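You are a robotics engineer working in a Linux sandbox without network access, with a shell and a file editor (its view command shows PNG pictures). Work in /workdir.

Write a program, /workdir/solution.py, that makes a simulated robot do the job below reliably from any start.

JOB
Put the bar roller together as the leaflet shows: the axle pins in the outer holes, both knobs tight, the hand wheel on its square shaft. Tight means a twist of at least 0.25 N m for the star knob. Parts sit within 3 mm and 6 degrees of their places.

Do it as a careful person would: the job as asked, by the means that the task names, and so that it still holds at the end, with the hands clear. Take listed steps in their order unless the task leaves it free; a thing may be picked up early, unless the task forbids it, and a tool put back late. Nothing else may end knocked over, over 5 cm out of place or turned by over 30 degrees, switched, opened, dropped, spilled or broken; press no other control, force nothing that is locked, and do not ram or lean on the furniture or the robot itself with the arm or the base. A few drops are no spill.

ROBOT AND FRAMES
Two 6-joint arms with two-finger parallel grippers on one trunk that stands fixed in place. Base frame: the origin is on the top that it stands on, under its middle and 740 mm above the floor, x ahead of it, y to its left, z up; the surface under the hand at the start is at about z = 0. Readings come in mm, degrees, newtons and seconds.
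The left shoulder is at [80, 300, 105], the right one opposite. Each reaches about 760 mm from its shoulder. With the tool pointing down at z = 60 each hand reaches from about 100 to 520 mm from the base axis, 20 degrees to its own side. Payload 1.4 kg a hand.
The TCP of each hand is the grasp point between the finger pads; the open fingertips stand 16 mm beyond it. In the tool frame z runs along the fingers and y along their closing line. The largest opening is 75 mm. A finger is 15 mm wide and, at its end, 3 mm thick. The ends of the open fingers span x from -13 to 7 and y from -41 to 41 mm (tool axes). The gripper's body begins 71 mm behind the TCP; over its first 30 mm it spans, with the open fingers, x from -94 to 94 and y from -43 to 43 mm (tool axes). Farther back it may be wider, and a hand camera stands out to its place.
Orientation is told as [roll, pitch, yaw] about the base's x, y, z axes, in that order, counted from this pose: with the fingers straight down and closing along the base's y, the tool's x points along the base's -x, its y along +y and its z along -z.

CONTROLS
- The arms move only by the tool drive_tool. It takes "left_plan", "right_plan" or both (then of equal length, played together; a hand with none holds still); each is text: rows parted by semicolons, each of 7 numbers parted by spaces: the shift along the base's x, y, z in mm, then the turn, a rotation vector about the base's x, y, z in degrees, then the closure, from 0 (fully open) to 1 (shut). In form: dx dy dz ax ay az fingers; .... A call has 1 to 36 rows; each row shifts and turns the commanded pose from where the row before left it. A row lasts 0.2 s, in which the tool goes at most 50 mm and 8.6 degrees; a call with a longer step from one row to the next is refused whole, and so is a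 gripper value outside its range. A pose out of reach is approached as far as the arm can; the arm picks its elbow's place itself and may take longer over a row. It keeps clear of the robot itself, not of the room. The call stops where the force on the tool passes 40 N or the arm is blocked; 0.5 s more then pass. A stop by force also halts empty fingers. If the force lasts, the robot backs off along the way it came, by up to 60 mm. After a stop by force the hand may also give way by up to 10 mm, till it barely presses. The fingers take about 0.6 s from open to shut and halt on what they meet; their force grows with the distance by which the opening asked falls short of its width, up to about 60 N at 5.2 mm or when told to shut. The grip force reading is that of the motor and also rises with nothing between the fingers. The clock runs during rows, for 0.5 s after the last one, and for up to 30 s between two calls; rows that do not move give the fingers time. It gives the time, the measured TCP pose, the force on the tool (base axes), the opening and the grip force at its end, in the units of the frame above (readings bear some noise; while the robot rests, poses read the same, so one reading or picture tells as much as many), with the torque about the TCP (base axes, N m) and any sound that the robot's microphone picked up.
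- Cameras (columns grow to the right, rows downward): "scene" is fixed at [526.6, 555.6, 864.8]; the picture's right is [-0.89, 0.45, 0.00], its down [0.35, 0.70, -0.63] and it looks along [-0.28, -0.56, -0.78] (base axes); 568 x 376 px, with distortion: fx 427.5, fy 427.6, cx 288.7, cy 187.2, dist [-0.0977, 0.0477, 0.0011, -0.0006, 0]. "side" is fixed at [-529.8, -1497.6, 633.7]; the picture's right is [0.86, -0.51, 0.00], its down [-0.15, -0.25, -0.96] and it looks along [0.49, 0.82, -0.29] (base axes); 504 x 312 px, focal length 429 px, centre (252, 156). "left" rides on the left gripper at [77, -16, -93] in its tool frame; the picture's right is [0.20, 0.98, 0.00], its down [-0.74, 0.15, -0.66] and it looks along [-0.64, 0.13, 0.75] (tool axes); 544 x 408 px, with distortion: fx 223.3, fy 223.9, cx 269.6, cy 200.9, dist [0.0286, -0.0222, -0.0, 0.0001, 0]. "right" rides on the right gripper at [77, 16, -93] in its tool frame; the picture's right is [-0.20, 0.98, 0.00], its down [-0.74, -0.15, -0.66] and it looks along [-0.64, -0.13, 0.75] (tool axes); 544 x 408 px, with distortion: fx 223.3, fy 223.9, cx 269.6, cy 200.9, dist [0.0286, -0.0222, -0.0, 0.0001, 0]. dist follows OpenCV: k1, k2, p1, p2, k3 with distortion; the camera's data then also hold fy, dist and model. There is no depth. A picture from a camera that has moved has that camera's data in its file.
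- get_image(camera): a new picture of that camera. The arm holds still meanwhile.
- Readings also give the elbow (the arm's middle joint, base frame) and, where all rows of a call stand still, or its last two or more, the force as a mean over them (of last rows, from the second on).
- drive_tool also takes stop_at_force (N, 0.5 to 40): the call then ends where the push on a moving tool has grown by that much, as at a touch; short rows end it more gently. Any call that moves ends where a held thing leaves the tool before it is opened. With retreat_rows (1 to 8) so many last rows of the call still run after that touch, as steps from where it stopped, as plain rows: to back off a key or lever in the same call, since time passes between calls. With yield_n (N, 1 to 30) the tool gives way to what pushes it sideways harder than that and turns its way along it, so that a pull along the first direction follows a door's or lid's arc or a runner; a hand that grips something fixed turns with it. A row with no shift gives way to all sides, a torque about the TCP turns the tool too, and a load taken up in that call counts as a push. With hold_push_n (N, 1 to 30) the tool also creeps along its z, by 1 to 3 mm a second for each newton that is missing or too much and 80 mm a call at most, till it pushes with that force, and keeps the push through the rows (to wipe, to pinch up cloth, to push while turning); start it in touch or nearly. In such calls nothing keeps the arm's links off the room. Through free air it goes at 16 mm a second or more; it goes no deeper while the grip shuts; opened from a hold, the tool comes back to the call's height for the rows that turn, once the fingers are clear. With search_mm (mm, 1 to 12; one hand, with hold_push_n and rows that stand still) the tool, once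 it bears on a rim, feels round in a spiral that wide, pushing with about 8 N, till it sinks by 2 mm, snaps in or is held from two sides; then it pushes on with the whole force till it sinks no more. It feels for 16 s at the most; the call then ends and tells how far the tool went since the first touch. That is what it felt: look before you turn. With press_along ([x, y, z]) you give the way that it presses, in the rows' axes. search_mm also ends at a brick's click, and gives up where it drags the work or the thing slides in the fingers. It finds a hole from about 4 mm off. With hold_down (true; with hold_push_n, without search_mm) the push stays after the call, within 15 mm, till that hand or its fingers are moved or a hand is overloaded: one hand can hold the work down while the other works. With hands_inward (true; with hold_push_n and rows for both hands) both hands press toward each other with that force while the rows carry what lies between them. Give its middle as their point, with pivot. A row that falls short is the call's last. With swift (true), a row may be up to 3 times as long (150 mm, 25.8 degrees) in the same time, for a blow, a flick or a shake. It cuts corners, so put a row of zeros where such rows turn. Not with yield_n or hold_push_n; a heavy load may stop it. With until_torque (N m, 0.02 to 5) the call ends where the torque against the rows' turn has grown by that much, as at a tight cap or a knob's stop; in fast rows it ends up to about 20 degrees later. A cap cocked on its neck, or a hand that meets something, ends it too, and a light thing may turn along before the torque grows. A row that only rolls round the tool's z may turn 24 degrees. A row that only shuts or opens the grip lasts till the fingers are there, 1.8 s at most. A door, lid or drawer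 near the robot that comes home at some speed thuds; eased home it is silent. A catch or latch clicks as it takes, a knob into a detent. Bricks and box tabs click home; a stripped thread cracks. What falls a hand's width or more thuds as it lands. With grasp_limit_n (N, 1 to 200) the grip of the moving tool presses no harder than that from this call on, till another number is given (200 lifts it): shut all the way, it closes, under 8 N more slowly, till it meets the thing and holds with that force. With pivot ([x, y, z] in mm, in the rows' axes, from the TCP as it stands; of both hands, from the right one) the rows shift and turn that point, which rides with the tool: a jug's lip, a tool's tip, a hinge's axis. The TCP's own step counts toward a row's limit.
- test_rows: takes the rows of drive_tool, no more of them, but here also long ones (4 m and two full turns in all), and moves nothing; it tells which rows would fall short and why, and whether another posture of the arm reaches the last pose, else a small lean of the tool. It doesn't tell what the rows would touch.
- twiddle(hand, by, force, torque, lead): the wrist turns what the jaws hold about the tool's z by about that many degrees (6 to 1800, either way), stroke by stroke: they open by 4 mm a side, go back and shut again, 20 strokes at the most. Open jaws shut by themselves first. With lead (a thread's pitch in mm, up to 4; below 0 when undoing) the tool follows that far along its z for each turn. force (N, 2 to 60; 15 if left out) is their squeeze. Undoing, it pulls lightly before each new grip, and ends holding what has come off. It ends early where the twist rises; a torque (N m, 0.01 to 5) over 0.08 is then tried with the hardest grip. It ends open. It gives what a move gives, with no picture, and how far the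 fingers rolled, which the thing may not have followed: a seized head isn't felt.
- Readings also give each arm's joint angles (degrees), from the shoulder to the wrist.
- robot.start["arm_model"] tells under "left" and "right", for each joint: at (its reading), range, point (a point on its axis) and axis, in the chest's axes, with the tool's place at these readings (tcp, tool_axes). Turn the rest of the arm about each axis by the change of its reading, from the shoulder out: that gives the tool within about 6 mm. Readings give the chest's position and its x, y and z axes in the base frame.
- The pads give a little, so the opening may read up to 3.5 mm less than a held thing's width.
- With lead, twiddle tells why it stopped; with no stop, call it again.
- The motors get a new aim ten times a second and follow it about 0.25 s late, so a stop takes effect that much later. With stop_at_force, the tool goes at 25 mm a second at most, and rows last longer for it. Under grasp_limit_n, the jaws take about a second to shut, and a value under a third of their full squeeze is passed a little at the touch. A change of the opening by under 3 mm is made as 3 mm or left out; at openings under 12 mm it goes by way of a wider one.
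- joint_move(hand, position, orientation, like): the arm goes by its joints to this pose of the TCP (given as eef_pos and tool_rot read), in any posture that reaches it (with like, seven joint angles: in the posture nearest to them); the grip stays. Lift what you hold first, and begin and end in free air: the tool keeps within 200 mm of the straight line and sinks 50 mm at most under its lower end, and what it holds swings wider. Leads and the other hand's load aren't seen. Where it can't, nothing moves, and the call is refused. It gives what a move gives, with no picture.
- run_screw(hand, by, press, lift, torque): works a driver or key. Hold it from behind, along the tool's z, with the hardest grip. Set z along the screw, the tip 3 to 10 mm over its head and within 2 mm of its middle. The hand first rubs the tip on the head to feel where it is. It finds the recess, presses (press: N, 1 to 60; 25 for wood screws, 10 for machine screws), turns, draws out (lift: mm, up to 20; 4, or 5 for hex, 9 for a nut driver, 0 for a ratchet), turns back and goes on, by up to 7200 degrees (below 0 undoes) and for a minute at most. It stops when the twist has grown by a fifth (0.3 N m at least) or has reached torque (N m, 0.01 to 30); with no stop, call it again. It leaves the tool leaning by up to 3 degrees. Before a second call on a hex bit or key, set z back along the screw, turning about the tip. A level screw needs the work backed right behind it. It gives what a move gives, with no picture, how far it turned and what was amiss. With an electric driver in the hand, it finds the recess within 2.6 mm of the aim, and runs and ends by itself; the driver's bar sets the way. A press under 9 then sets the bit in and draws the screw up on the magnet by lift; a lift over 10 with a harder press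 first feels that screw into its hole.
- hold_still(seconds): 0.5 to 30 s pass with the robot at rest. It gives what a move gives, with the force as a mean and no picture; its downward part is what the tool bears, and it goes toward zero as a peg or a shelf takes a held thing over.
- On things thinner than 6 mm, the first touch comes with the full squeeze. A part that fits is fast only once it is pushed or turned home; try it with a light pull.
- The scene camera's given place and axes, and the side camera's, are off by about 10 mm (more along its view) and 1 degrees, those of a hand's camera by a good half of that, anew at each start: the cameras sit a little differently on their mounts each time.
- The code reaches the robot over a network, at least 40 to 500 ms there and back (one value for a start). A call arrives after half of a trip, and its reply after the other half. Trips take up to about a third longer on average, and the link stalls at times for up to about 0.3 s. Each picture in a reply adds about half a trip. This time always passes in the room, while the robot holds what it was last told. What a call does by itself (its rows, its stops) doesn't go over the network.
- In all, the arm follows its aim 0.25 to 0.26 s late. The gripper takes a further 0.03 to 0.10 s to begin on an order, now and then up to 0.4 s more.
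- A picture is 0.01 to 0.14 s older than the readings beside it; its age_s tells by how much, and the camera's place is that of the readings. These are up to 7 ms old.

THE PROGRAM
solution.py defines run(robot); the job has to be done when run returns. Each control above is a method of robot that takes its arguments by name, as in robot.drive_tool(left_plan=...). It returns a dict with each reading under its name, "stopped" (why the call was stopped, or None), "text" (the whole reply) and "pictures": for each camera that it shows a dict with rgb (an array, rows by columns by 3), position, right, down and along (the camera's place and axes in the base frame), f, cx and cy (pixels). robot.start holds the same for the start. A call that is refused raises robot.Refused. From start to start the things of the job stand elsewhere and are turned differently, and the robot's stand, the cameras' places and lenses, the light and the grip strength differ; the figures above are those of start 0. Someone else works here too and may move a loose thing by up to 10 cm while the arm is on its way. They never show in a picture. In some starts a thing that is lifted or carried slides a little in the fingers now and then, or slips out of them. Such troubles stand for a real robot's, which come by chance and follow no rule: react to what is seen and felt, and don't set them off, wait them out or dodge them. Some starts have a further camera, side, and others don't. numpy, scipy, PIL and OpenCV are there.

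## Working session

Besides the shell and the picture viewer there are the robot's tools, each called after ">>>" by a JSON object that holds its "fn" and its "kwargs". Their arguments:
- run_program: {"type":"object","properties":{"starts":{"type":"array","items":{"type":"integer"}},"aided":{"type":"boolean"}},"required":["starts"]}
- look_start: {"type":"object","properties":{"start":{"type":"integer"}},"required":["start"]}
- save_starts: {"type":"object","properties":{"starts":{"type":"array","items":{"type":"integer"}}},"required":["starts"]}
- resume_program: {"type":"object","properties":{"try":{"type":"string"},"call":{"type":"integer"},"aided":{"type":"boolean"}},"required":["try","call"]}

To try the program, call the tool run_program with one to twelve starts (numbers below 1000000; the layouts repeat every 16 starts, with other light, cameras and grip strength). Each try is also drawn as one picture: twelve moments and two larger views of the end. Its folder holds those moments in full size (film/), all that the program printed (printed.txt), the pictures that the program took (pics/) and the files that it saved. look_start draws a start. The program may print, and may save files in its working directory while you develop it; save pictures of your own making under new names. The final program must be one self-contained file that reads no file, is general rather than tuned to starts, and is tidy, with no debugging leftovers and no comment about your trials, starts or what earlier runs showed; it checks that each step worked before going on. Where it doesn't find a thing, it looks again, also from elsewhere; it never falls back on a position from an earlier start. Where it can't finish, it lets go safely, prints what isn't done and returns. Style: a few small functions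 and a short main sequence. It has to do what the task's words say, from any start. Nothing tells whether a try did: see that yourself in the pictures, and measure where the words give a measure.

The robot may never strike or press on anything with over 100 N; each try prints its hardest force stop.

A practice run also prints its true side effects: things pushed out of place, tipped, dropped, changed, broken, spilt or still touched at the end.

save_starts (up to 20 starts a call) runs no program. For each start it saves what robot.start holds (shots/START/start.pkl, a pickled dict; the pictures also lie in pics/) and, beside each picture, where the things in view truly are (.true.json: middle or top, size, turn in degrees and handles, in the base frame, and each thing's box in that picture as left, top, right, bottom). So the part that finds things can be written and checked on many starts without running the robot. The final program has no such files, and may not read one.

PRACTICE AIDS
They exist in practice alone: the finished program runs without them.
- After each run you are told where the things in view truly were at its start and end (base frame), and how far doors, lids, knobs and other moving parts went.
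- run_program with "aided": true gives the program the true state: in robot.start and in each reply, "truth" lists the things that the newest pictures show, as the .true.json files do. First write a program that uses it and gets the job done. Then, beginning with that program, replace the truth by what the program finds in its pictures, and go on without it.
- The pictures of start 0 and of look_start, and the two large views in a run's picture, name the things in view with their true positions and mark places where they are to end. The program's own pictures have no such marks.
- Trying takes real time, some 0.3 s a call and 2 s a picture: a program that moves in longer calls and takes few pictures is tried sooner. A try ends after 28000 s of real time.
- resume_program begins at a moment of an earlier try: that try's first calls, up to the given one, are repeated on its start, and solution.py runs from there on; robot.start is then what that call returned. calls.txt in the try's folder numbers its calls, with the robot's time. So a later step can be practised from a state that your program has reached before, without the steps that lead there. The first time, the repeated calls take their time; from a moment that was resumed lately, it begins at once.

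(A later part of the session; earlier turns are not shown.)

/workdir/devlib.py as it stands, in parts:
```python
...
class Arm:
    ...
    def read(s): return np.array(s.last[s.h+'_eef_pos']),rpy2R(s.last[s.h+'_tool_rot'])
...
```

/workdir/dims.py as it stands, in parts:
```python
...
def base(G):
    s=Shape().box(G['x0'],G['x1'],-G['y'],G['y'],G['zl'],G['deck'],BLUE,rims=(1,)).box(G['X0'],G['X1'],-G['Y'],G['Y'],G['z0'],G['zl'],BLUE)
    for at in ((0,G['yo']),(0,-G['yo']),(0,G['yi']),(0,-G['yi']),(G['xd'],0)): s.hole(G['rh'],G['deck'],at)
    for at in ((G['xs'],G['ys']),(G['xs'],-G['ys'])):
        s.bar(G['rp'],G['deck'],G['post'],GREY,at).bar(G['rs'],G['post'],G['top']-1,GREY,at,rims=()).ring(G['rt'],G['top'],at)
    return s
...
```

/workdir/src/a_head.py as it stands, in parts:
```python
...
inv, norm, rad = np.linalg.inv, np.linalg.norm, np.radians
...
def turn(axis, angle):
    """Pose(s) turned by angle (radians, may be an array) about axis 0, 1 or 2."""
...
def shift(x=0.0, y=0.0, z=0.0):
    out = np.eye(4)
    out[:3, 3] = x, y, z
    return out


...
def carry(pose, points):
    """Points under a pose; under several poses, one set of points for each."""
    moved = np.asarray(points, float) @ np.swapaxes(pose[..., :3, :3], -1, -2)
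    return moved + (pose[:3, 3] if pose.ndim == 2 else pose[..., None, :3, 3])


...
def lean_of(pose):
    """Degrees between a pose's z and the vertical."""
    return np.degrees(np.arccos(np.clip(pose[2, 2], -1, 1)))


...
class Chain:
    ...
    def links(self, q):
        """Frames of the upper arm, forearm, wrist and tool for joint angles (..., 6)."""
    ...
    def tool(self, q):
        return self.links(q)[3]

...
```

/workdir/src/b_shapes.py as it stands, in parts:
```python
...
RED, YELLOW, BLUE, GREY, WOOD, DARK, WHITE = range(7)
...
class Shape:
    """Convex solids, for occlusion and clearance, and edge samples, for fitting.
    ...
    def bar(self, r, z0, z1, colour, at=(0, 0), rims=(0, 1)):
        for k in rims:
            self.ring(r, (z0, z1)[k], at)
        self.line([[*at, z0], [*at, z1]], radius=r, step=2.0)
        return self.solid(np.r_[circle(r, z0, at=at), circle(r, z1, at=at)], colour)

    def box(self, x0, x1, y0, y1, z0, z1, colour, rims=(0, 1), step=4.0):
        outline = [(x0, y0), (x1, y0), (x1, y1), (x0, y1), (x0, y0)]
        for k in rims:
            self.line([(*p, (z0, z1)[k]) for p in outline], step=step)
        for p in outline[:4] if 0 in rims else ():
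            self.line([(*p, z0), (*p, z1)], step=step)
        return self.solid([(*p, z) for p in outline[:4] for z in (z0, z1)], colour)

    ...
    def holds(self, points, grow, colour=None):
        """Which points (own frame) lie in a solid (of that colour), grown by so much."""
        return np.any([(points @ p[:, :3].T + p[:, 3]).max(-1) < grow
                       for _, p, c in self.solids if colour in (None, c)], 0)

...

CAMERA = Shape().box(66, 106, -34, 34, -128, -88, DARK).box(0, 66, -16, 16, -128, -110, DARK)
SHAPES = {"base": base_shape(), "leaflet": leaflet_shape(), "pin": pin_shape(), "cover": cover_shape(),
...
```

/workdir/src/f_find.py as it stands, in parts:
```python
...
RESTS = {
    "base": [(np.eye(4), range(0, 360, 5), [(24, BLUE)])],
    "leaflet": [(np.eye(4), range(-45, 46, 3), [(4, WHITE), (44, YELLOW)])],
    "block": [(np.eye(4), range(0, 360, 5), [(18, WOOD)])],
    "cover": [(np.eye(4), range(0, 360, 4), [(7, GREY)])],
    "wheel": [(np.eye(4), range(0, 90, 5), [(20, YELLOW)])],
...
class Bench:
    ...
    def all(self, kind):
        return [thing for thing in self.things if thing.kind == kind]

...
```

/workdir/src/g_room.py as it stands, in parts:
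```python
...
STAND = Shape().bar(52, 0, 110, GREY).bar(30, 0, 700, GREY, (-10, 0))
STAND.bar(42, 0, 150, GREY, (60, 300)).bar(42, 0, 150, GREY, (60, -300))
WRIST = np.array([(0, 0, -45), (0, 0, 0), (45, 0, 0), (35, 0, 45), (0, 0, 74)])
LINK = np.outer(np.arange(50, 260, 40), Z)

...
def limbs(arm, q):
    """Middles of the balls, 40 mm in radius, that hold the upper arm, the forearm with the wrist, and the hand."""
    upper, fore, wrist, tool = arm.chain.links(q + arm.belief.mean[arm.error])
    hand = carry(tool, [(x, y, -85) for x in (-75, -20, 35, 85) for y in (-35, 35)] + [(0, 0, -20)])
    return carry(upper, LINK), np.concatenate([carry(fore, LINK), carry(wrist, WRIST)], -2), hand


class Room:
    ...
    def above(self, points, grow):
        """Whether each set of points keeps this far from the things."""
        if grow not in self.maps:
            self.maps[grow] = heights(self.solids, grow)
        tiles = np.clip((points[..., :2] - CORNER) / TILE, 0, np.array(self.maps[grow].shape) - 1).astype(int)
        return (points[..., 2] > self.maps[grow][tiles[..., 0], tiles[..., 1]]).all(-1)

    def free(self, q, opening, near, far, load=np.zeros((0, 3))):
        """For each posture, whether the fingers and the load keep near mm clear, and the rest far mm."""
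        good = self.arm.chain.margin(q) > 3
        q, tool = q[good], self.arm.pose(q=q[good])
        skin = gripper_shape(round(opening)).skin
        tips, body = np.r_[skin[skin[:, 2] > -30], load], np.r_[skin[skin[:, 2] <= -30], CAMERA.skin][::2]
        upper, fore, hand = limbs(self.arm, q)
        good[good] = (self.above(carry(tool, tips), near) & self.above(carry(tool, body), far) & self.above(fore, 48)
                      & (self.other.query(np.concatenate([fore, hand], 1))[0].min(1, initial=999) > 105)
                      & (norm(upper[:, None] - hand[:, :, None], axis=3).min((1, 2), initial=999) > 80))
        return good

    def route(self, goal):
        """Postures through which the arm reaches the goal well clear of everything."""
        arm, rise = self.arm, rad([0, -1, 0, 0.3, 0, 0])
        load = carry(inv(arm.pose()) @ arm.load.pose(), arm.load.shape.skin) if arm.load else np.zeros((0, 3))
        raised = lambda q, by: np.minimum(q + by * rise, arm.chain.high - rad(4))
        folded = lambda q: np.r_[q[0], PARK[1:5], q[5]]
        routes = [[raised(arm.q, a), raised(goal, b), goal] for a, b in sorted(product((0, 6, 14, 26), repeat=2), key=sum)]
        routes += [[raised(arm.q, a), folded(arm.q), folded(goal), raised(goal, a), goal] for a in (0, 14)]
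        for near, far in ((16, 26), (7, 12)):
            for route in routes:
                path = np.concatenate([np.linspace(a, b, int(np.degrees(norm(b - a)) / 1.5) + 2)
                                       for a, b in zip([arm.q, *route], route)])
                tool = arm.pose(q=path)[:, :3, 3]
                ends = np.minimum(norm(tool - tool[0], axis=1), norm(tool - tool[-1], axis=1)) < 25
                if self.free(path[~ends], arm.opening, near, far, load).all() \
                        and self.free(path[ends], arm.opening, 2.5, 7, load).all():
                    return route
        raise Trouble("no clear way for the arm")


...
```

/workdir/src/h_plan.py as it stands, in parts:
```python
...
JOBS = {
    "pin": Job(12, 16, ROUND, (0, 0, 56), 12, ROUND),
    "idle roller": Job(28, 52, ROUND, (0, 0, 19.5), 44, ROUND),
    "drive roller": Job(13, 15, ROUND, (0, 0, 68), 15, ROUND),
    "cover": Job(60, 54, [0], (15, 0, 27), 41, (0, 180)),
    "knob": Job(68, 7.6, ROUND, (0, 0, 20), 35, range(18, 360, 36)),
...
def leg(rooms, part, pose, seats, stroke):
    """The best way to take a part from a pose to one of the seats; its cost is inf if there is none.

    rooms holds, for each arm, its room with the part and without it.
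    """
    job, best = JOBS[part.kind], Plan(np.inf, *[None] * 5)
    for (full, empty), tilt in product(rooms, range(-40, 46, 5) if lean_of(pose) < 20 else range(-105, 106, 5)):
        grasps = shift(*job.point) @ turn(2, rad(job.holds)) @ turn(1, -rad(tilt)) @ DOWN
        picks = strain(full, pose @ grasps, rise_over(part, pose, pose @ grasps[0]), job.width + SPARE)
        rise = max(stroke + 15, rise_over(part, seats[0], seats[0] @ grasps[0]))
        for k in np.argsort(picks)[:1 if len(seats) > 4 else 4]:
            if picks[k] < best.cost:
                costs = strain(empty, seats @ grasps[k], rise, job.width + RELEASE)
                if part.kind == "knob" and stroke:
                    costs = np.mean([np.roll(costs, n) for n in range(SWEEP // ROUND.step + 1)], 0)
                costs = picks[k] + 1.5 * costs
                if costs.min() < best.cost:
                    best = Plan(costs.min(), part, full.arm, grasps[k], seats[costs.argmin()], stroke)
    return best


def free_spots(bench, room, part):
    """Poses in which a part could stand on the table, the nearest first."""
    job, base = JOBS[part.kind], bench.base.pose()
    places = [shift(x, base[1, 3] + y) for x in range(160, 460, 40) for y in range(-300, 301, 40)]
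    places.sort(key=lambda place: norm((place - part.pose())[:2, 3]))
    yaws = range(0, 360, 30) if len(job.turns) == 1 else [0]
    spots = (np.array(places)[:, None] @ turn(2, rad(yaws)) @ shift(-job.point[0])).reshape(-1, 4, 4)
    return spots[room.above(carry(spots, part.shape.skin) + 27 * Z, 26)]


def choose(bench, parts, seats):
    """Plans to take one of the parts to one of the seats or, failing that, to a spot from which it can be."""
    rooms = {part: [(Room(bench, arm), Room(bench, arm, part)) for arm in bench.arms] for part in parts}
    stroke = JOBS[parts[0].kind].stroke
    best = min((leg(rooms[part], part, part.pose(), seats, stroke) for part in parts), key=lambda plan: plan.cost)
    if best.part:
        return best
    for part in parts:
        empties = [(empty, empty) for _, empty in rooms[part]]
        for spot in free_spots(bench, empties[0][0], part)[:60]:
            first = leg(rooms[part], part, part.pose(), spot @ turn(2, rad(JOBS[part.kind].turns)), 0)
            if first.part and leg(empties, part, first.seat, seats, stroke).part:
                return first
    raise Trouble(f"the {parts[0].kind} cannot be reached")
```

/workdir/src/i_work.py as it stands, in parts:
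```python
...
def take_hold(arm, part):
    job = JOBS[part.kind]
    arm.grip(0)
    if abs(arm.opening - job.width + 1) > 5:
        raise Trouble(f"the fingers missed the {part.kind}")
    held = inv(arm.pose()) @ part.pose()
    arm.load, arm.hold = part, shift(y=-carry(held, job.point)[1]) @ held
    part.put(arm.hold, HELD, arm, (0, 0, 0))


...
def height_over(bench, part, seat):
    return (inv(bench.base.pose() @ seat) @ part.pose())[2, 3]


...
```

View /workdir/v/m.png

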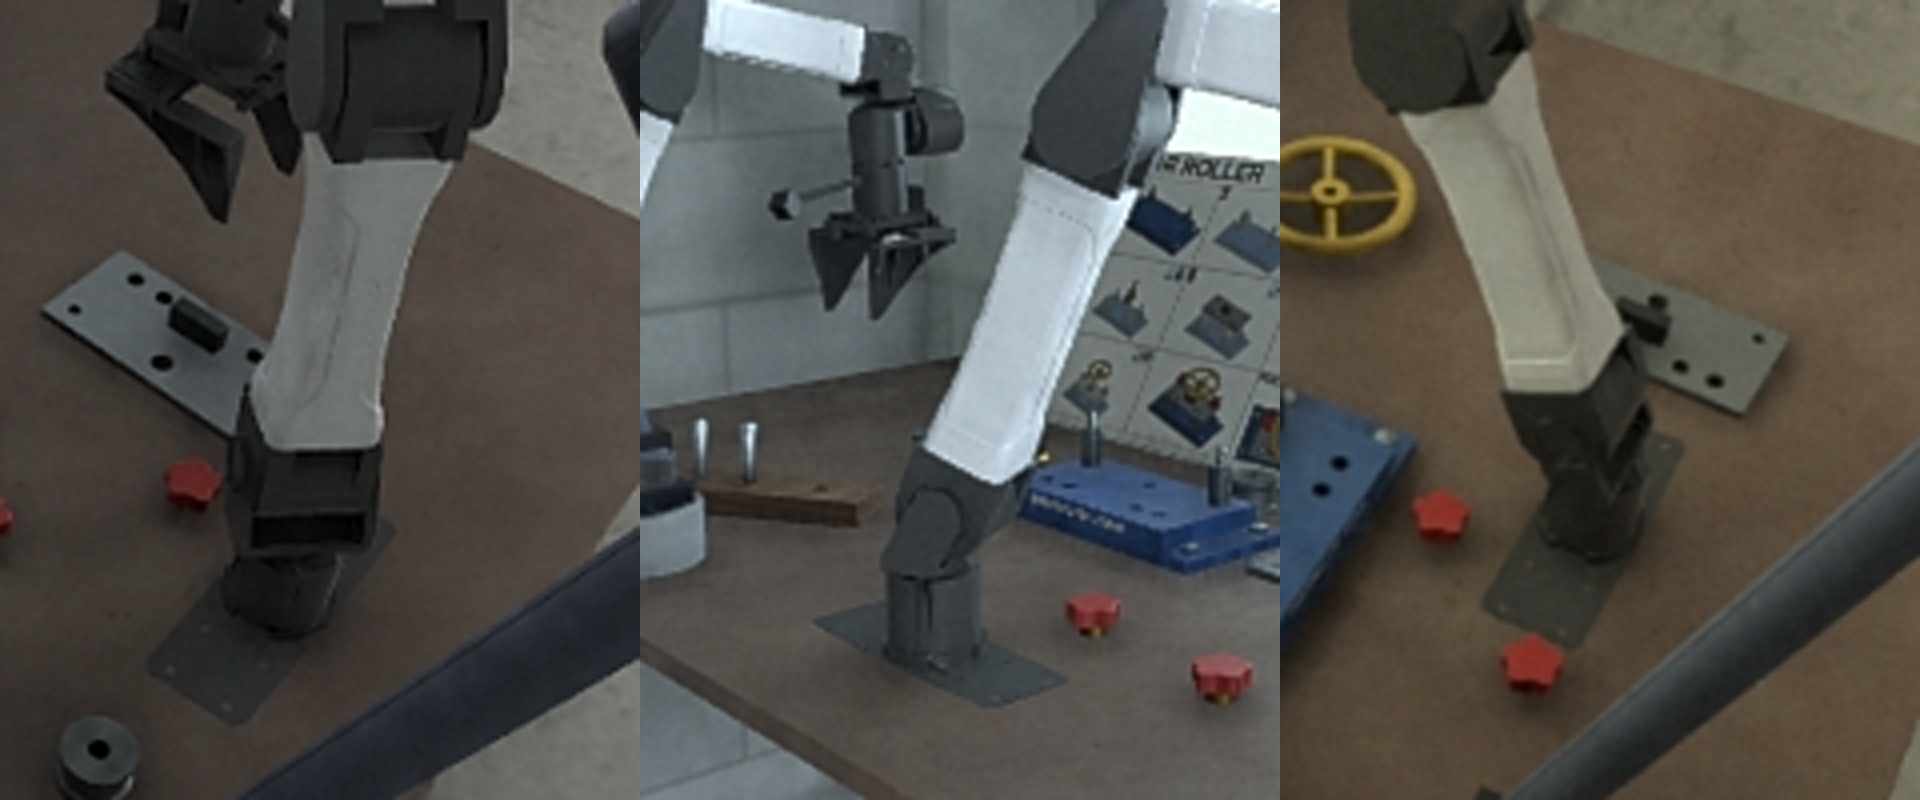

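```bash
cd /workdir && python3 - <<'E'
def sub(f,a,b):
    s=open(f).read(); assert s.count(a)==1,(f,a,s.count(a)); open(f,'w').write(s.replace(a,b))
sub('src/b_shapes.py','box(66, 106, -34, 34, -128, -88, DARK).box(0, 66, -16, 16, -128, -110, DARK)','box(68, 100, -33, 33, -117, -86, DARK).box(0, 68, -16, 16, -128, -100, DARK)')
sub('src/g_room.py','''STAND.bar(42, 0, 150, GREY, (60, 300)).bar(42, 0, 150, GREY, (60, -300))
''','''STAND.bar(35, 0, 75, GREY, (60, 300)).bar(35, 0, 75, GREY, (60, -300))
UPPER_ARM = Shape().box(-30, 30, -40, 40, -36, 264, GREY)
''')
sub('src/g_room.py','np.arange(50, 260, 40)','np.arange(0, 260, 42)')
sub('src/g_room.py','''        upper, fore, hand = limbs(self.arm, q)
''','''        (_, fore, hand), own = limbs(self.arm, q), inv(self.arm.chain.links(q)[0]) @ self.arm.chain.tool(q)
''')
sub('src/g_room.py','''                      & (norm(upper[:, None] - hand[:, :, None], axis=3).min((1, 2), initial=999) > 80))''','''                      & ~UPPER_ARM.holds(carry(own, np.r_[body, load]), min(far, 12)).any(1))''')
sub('src/g_room.py','''                if self.free(path[~ends], arm.opening, near, far, load).all() \\
                        and self.free(path[ends], arm.opening, 2.5, 7, load).all():''','''                if self.free(path[~ends], arm.opening, near, far, load).all() \\
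                        and (near < 5 or self.free(path[ends], arm.opening, 2.5, 7, load).all()):''')
sub('src/g_room.py','((16, 26), (7, 12)):','((16, 26), (7, 12), (2.5, 7)):')
sub('src/h_plan.py','''        grasps = shift(*job.point) @ turn''','''        grasps = point @ turn''')
sub('src/h_plan.py','''    for (full, empty), tilt in''','''    point = shift(*(job.point + max(18 - carry(pose, job.point)[2], 0) * pose[2, :3]))
    for (full, empty), tilt in''')
s=open('src/h_plan.py').read()
a=s.index('def free_spots'); b=s.index('def choose')
s=s[:a]+'''def free_spots(bench, room, part):
    """Poses in which a part could rest on the table, upright or as it lies, the nearest first."""
    job, pose = JOBS[part.kind], part.pose()
    places = [shift(x, bench.base.pose()[1, 3] + y) for x in range(160, 460, 40) for y in range(-300, 301, 40)]
    places.sort(key=lambda place: norm((place - pose)[:2, 3]))
    rests = turn(2, rad(range(0, 360, 30 if len(job.turns) == 1 else 360))) @ shift(-job.point[0])
    if lean_of(pose) > 20:
        rests = np.r_[rests, turn(2, rad(range(0, 360, 60))) @ RESTS[part.kind][-1][0]]
    spots = (np.array(places)[:, None] @ rests).reshape(-1, 4, 4)
    return spots[room.above(carry(spots, part.shape.skin) + 27 * Z, 26)]


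'''+s[b:]
open('src/h_plan.py','w').write(s)
sub('src/i_work.py','''    return (inv(bench.base.pose() @ seat) @ part.pose())[2, 3]''','''    return (inv(bench.base.pose()) @ part.pose() - seat)[2, 3]''')
sub('src/i_work.py','shift(y=-carry(held, job.point)[1])','shift(y=-carry(held, job.point)[1])')
E
(python3 t9.py 0 1 2 3 4 5 6 7 > v/a.txt &  python3 t9.py 8 9 10 11 12 13 14 15 > v/b.txt; wait; cat v/a.txt v/b.txt | sed -E 's/ pi.*\| dr/ dr/'|grep -E "^(1|8|9) "; grep NONE v/a.txt v/b.txt)
```

```text
1 dr r1.7 t5 r-31/1 | co r2.1 t5 r12/32 | kn r1.0 t10 r-60/-98 | kn NONE | wh r0.4 t10 r-16/-13 10s
8 dr l7.8 t65 r69/-36 | co r3.3 t5 r-114/-42 RELAY(185,-482,0°)1s | co r1.4 t10 r-49/22 | kn r1.4 t10 r-49/-72 | kn NONE | wh r0.7 t10 r-16/-23 20s
9 dr r1.9 t10 r7/6 | co r1.1 t15 r-21/-82 RELAY(408,-427,-120°)1s | co r1.7 t10 r95/23 | kn r0.7 t10 r-10/-79 | kn NONE | wh r2.2 t25 r-43/70 14s
v/a.txt:1 pi r0.8 t10 r-4/5 | pi r3.2 t30 r-33/-85 | id l2.3 t15 r0/24 | id r2.8 t20 r-82/85 | dr r1.7 t5 r-31/1 | co r2.1 t5 r12/32 | kn r1.0 t10 r-60/-98 | kn NONE | wh r0.4 t10 r-16/-13 10s
v/b.txt:8 pi r1.6 t15 r3/5 | pi r2.6 t25 r4/-85 | id r1.8 t10 r40/4 | id l1.7 t15 r84/-46 RELAY(400,118,-15°)1s | id r3.4 t25 r6/76 | dr l2.9 t105 r23/88 RELAY(385,52,-30° L)6s | dr l7.8 t65 r69/-36 | co r3.3 t5 r-114/-42 RELAY(185,-482,0°)1s | co r1.4 t10 r-49/22 | kn r1.4 t10 r-49/-72 | kn NONE | wh r0.7 t10 r-16/-23 20s
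v/b.txt:9 pi r0.8 t10 r0/6 | pi r0.8 t10 r5/-3 | id r1.7 t10 r7/6 | id r1.6 t10 r3/-3 | dr r1.9 t10 r7/6 | co r1.1 t15 r-21/-82 RELAY(408,-427,-120°)1s | co r1.7 t10 r95/23 | kn r0.7 t10 r-10/-79 | kn NONE | wh r2.2 t25 r-43/70 14s
```

```bash
cd /workdir && ls && wc -l src/* && cat build.py && cat src/a_head.py src/b_shapes.py
```

```text
S.py
V.py
ba0.pkl
ba0.py
build.py
bun.py
cal0.pkl
cal0.py
cam.py
cov.py
devlib.py
dims.py
edge.py
exp.py
kfit.py
kin.py
lg.sh
mk.sh
mont.py
pics
pm.py
runs
shots
shots.py
solution.py
src
start0
t1.py
t10.py
t11.py
t12.py
t13.py
t14.py
t2.py
t3.py
t4.py
t5.py
t6.py
t7.py
t8.py
t9.py
v
x_ck.py
x_dev.py
x_exp.py
x_survey.py
  152 src/a_head.py
  194 src/b_shapes.py
  157 src/c_view.py
   60 src/d_belief.py
  136 src/e_arm.py
  133 src/f_find.py
   96 src/g_room.py
   87 src/h_plan.py
  237 src/i_work.py
    9 src/z_main.py
 1261 total
import glob,sys
def source(extra=()):
    return ''.join(open(f).read() for f in sorted(glob.glob('/workdir/src/*.py')))+''.join('\n'+open(f).read() for f in extra)
if __name__=='__main__':
    open('/workdir/solution.py','w').write(source(sys.argv[1:]).rstrip()+'\n')
"""Assembles the bar roller: pins, idle rollers, drive roller, cover, knobs, hand wheel.

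Lengths are in mm. A pose is a 4x4 matrix; a part's frame has its origin under its foot, z up.
Each arm calibrates itself on the machine's base with its hand camera. Parts are found by
colour, measured by fitting their edges, and measured again in the hand before they are set in.
"""
from collections import namedtuple
from functools import cache, cached_property
from itertools import product

import cv2
import numpy as np
from scipy.linalg import block_diag
from scipy.ndimage import gaussian_filter1d
from scipy.spatial import ConvexHull, KDTree
from scipy.spatial.transform import Rotation

inv, norm, rad = np.linalg.inv, np.linalg.norm, np.radians
X, Y, Z = np.eye(3)
dice = np.random.default_rng(0)


class Trouble(Exception):
    """A step did not work."""


# ---------------------------------------------------------------- poses

def turn(axis, angle):
    """Pose(s) turned by angle (radians, may be an array) about axis 0, 1 or 2."""
    c, s = np.cos(angle), np.sin(angle)
    out = np.zeros(np.shape(angle) + (4, 4))
    i, j = (axis + 1) % 3, (axis + 2) % 3
    out[..., axis, axis] = out[..., 3, 3] = 1
    out[..., i, i], out[..., i, j], out[..., j, i], out[..., j, j] = c, -s, s, c
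    return out


def shift(x=0.0, y=0.0, z=0.0):
    out = np.eye(4)
    out[:3, 3] = x, y, z
    return out


def pose_of(step):
    """Pose from a shift and a rotation vector."""
    out = shift(*step[:3])
    out[:3, :3] = cv2.Rodrigues(np.array(step[3:], float))[0]
    return out


def step_of(pose):
    return np.r_[pose[:3, 3], Rotation.from_matrix(pose[:3, :3]).as_rotvec()]


def steps_along(poses):
    """Shifts and rotation vectors (degrees), in the base's axes, from each pose to the next."""
    turns = Rotation.from_matrix(poses[1:, :3, :3] @ poses[:-1, :3, :3].transpose(0, 2, 1))
    return np.c_[np.diff(poses[:, :3, 3], axis=0), turns.as_rotvec(degrees=True)]


def carry(pose, points):
    """Points under a pose; under several poses, one set of points for each."""
    moved = np.asarray(points, float) @ np.swapaxes(pose[..., :3, :3], -1, -2)
    return moved + (pose[:3, 3] if pose.ndim == 2 else pose[..., None, :3, 3])


def unit(v):
    return v / (norm(v, axis=-1, keepdims=True) + 1e-12)


def wrap(angle, period=2 * np.pi):
    return (angle + period / 2) % period - period / 2


def yaw_of(pose):
    return np.arctan2(pose[1, 0], pose[0, 0])


def lean_of(pose):
    """Degrees between a pose's z and the vertical."""
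    return np.degrees(np.arccos(np.clip(pose[2, 2], -1, 1)))


def spread(*sigmas):
    """Covariance from three deviations in mm and three in degrees."""
    return np.diag(np.r_[sigmas[:3], rad(sigmas[3:])] ** 2)


def slopes(function, at, h=1e-4):
    """Value and Jacobian of a vector function."""
    value = function(at)
    return value, np.array([(function(at + d) - value) / h for d in h * np.eye(len(at))]).T


DOWN = turn(1, np.pi)


class Chain:
    """Closed-form kinematics of one arm, from the robot's own arm model."""

    def __init__(self, start, hand):
        model, used = start["arm_model"][hand], [0, 1, 3, 4, 5, 6]
        q = rad(model["at"])[used]
        point = np.array(model["point"])[used] + [0, 0, start["chest position"][2]]
        axis = np.array(model["axis"])[used]
        tcp = np.array(model["tcp"]) + [0, 0, start["chest position"][2]]
        self.low, self.high = rad(model["range"])[used].T
        self.sign = np.sign(axis[0, 2])
        self.foot = np.array([*point[0, :2], point[1, 2]])
        self.shoulder = norm(point[1, :2] - point[0, :2])
        self.upper, self.fore = norm(point[2] - point[1]), norm(point[3] - point[2])
        self.bend = np.arccos((point[3] - point[2])[2] / self.fore) - q[1] - q[2]
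        wrist = point[4] + axis[4] * (axis[4] @ (point[5] - point[4]))
        self.neck = norm(wrist - point[3])
        self.tip = DOWN @ shift(*(np.array(model["tool_axes"]) @ (tcp - wrist)))

    def links(self, q):
        """Frames of the upper arm, forearm, wrist and tool for joint angles (..., 6)."""
        q = np.moveaxis(np.asarray(q), -1, 0)
        upper = shift(*self.foot) @ turn(2, self.sign * q[0]) @ shift(self.shoulder) @ turn(1, q[1])
        fore = upper @ shift(z=self.upper) @ turn(1, q[2] + self.bend)
        wrist = fore @ shift(z=self.fore) @ turn(1, q[3] - self.bend - np.pi) @ shift(z=-self.neck)
        tool = wrist @ turn(0, self.sign * (np.pi / 2 - q[4])) @ turn(2, -self.sign * q[5])
        return upper, fore, wrist, tool @ self.tip

    def tool(self, q):
        return self.links(q)[3]

    def joints(self, tool):
        """Joint angles for tool pose(s); NaN where out of reach."""
        wrist = tool @ inv(self.tip)
        d = wrist[..., :3, 3] - self.foot
        azimuth = np.arctan2(d[..., 1], d[..., 0])
        m = turn(2, -azimuth) @ wrist
        pitch = np.arctan2(m[..., 0, 2], m[..., 2, 2])
        side = -np.arcsin(np.clip(m[..., 1, 2], -1, 1))
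        roll = np.arctan2(m[..., 1, 0], m[..., 1, 1])
        r = np.hypot(d[..., 0], d[..., 1]) - self.shoulder + self.neck * np.sin(pitch)
        z = d[..., 2] + self.neck * np.cos(pitch)
        cosine = (r * r + z * z - self.upper ** 2 - self.fore ** 2) / (2 * self.upper * self.fore)
        elbow = np.arccos(np.where(np.abs(cosine) < 1, cosine, np.nan))
        lift = np.arctan2(r, z) - np.arctan2(self.fore * np.sin(elbow), self.upper + self.fore * cosine)
        return np.stack([self.sign * azimuth, lift, elbow - self.bend,
                         wrap(np.pi + pitch - lift - elbow + self.bend),
                         np.pi / 2 - self.sign * side, -self.sign * roll], -1)

    def margin(self, q):
        """Degrees to the nearest joint limit; negative where out of reach."""
        return np.degrees(np.nan_to_num(np.minimum(q - self.low, self.high - q), nan=-1).min(-1))



# ---------------------------------------------------------------- shapes

RED, YELLOW, BLUE, GREY, WOOD, DARK, WHITE = range(7)
ANY, HOLE = 0, 1


def circle(r, z, n=16, at=(0, 0)):
    a = (np.arange(n) + 0.5) * 2 * np.pi / n
    return np.c_[at[0] + r * np.cos(a), at[1] + r * np.sin(a), np.full(n, z)]


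class Shape:
    """Convex solids, for occlusion and clearance, and edge samples, for fitting.

    An edge sample holds a point, its tangent, a radius and a kind. With a radius it stands for
    the outline of a round bar, on the side given by the radius' sign.
    """

    def __init__(self):
        self.solids, self.holes, self.edges = [], [], np.zeros((0, 8))

    def solid(self, corners, colour):
        corners = np.array(corners, float)
        planes = np.unique(ConvexHull(corners).equations.round(5), axis=0)
        self.solids.append((corners, planes, colour))
        return self

    def line(self, corners, radius=0, step=3.0):
        corners = np.array(corners, float)
        for a, b in zip(corners, corners[1:]):
            n = max(1, int(norm(b - a) / step + 0.37))
            points = a + (np.arange(n)[:, None] + 0.5) / n * (b - a)
            for r in {radius, -radius}:
                self.edges = np.r_[self.edges, np.c_[points, np.tile([*unit(b - a), r, ANY], (n, 1))]]
        return self

    def ring(self, r, z, at=(0, 0), radius=0, kind=ANY):
        points = circle(r, z, max(20, int(2.1 * r + 0.37)), at)
        tangents = unit(np.cross(Z, points - [*at, z]))
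        for side in {radius, -radius}:
            self.edges = np.r_[self.edges, np.c_[points, tangents, np.tile([side, kind], (len(points), 1))]]
        return self

    def hole(self, r, z, at=(0, 0)):
        self.holes.append((r, z, at))
        return self.ring(r, z, at, kind=HOLE)

    def bar(self, r, z0, z1, colour, at=(0, 0), rims=(0, 1)):
        for k in rims:
            self.ring(r, (z0, z1)[k], at)
        self.line([[*at, z0], [*at, z1]], radius=r, step=2.0)
        return self.solid(np.r_[circle(r, z0, at=at), circle(r, z1, at=at)], colour)

    def box(self, x0, x1, y0, y1, z0, z1, colour, rims=(0, 1), step=4.0):
        outline = [(x0, y0), (x1, y0), (x1, y1), (x0, y1), (x0, y0)]
        for k in rims:
            self.line([(*p, (z0, z1)[k]) for p in outline], step=step)
        for p in outline[:4] if 0 in rims else ():
            self.line([(*p, z0), (*p, z1)], step=step)
        return self.solid([(*p, z) for p in outline[:4] for z in (z0, z1)], colour)

    @cached_property
    def skin(self):
        """Points all over the surface, at most about 8 mm apart."""
        points = [corners for corners, _, _ in self.solids]
        for corners, _, _ in self.solids:
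            for a, b, c in corners[ConvexHull(corners).simplices]:
                n = int(max(norm(b - a), norm(c - a), norm(c - b)) / 7) + 1
                i, j = np.triu_indices(n + 1)
                points.append(a + np.outer(i, b - c) / n + np.outer(j, c - a) / n)
        points = np.concatenate(points)
        return points[np.unique(np.rint(points / 6), axis=0, return_index=True)[1]]

    def holds(self, points, grow, colour=None):
        """Which points (own frame) lie in a solid (of that colour), grown by so much."""
        return np.any([(points @ p[:, :3].T + p[:, 3]).max(-1) < grow
                       for _, p, c in self.solids if colour in (None, c)], 0)

    def hides(self, points, eye, grow):
        """Which points (own frame) lie behind a solid, grown by so much, as seen from eye."""
        hidden = np.zeros(len(points), bool)
        for _, planes, _ in self.solids:
            height = points @ planes[:, :3].T + planes[:, 3] - grow
            climb = (eye - points) @ planes[:, :3].T
            t = -height / np.where(np.abs(climb) < 1e-9, 1e-9, climb)
            enter, leave = np.where(climb < 0, t, 0).max(1), np.where(climb < 0, 1, t).min(1)
            hidden |= np.maximum(enter, 0) < np.minimum(leave, 1)
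        return hidden

    def outline(self, eye):
        """Points, tangents and kinds of the edge samples that are in sight from eye."""
        points, tangents, r, kind = self.edges[:, :3], self.edges[:, 3:6], self.edges[:, 6:7], self.edges[:, 7]
        across = np.cross(tangents, eye - points)
        ratio = np.clip(np.abs(r) / (norm(across, axis=1, keepdims=True) + 1e-9), 0, 1)
        points = points + r * np.sqrt(1 - ratio ** 2) * unit(across) \
            + np.abs(r) * ratio * unit(np.cross(across, tangents))
        seen = ~self.hides(points, eye, -0.25)
        return points[seen], tangents[seen], kind[seen]


PIN_HOLES, DRIVE_HOLE, STUDS = [(0, 66), (0, -66)], (52, 0), [(56, 76), (56, -76)]


def square(half, z):
    return circle(half * 2 ** 0.5, z, 4)[[0, 1, 2, 3, 0]]


def base_shape():
    shape = Shape().box(-26.1, 78.1, -96.1, 96.1, 11, 28, BLUE, rims=(1,)).box(-30, 82, -125, 125, 1.2, 11, BLUE)
    for at in (*PIN_HOLES, (0, 40), (0, -40), DRIVE_HOLE):
        shape.hole(6.3, 28, at)
    for at in STUDS:
        shape.bar(8.9, 28, 60, GREY, at).bar(3.9, 60, 74, GREY, at, rims=()).ring(2.9, 75.6, at)
    return shape


def pin_shape():
    shape = Shape().bar(5.95, 2.5, 65.5, GREY, rims=(0,)).ring(4.2, 68).ring(4.2, 0)
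    return shape.solid(np.r_[circle(4.2, 0), circle(5.9, 2.5), circle(5.9, 65.5), circle(4.2, 68)], GREY)


def spool(shape, z, colour):
    return shape.bar(21.9, z, z + 6, colour).bar(19.4, z + 8, z + 22, colour).bar(21.9, z + 24, z + 30, colour) \
        .solid(np.r_[circle(19.4, z + 6), circle(19.4, z + 24)], colour)


def drive_shape():
    shape = spool(Shape().bar(5.9, 1.5, 15, GREY, rims=(0,)), 15, YELLOW).bar(7.45, 45, 81, GREY)
    shape.box(-4.8, 4.8, -4.8, 4.8, 81, 98, GREY, rims=(0,), step=1.5).line(square(3.5, 101), step=1.2)
    return shape.solid(np.r_[square(4.8, 98), square(3.5, 101)], GREY)


def cover_shape():
    shape = Shape().box(-18, 72, -94, 94, 0, 8, GREY, rims=(1,)).box(8.4, 21.4, -20.5, 20.5, 8, 29.5, DARK, step=2.5)
    for at in (*PIN_HOLES, (0, 40), (0, -40)):
        shape.hole(6.75, 8, at)
    return shape.hole(8.25, 8, DRIVE_HOLE).hole(4.7, 8, STUDS[0]).hole(4.7, 8, STUDS[1])


def knob_shape():
    a = rad(np.arange(-24, 337, 6))
    star = (16.95 + 2.2 * np.cos(5 * a))[:, None] * np.c_[np.cos(a), np.sin(a), 0 * a]
    shape = Shape().bar(9.5, 0, 10.4, YELLOW, rims=(0,)).line(star + 22 * Z).line(star + 10.4 * Z)
    for k in range(0, 60, 12):
        shape.solid([p + z * Z for p in (*star[k:k + 9], 0 * Z) for z in (10.4, 22)], RED)
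    return shape.solid(np.r_[circle(14.7, 10.4), circle(14.7, 22)], RED)


def wheel_shape():
    shape = Shape().ring(59.7, 20, radius=6.6).bar(14.4, 1.4, 24, YELLOW).line(square(5.55, 24), step=1.5)
    section = circle(1, 0, 8)[:, [0, 2, 1]]
    for k in range(4):
        ends = carry(turn(2, k * np.pi / 2), [(0, 14, 15), (0, 54, 19.5)])
        shape.line(ends, radius=4, step=2)
        shape.solid((ends[:, None] + carry(turn(2, k * np.pi / 2), 4 * section)).reshape(-1, 3), YELLOW)
    for k in range(20):
        ends = [carry(turn(2, (k + j) * np.pi / 10), 6.4 * section + [60, 0, 20]) for j in (0, 1)]
        shape.solid(np.concatenate(ends), YELLOW)
    return shape


def leaflet_shape():
    sheet = [(0, -210, 2), (0, 210, 2), (149, 210, 261), (149, -210, 261)]
    shape = Shape().line(sheet + sheet[:1], step=8).box(20, 36, -165, -105, 40, 48, YELLOW, rims=())
    for colour, profile in ((WHITE, [(0, 0), (0, 2), (50, 89), (50, 0)]),
                            (GREY, [(50, 0), (50, 89), (149, 261), (193, 0)])):
        shape.solid([(x, y, z) for x, z in profile for y in (-210, 210)], colour)
    return shape


@cache
def gripper_shape(opening):
    """The gripper in the tool frame."""
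    profile = [(14.7, -5.5, 2.45, 2), (7, -12.3, 4.05, 2), (-1, -19, 5.5, 2), (-10, -25, 6.8, 3),
               (-25, -35.4, 12.6, 8), (-42, -52, 19.8, 18), (-58, -100, 29, 38), (-72, -100, 29, 38)]
    shape = Shape().box(-96, 8, -45, 45, -92, -66, DARK, rims=())
    for side in (1, -1):
        inner = side * opening / 2
        levels = [[(5.75, inner + side * thick, z), (far, inner, z), (5.75, inner, z), (far, inner + side * flare, z)]
                  for z, far, thick, flare in profile]
        shape.line([level[0] for level in levels[:6]], step=1.5).line([level[1] for level in levels[:5]], step=1.5)
        shape.line([levels[0][k] for k in (1, 2, 0)], step=0.7)
        for low, high in zip(levels, levels[1:]):
            shape.solid(low + high, DARK)
    return shape


CAMERA = Shape().box(68, 100, -33, 33, -117, -86, DARK).box(0, 68, -16, 16, -128, -100, DARK)
SHAPES = {"base": base_shape(), "leaflet": leaflet_shape(), "pin": pin_shape(), "cover": cover_shape(),
          "block": Shape().box(-90, 90, -30, 30, 0, 22, WOOD, rims=(1,)).hole(7, 22, (45, 0)),
          "idle roller": spool(Shape(), 0, GREY).hole(6.4, 30), "drive roller": drive_shape(),
          "knob": knob_shape(), "wheel": wheel_shape()}
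```

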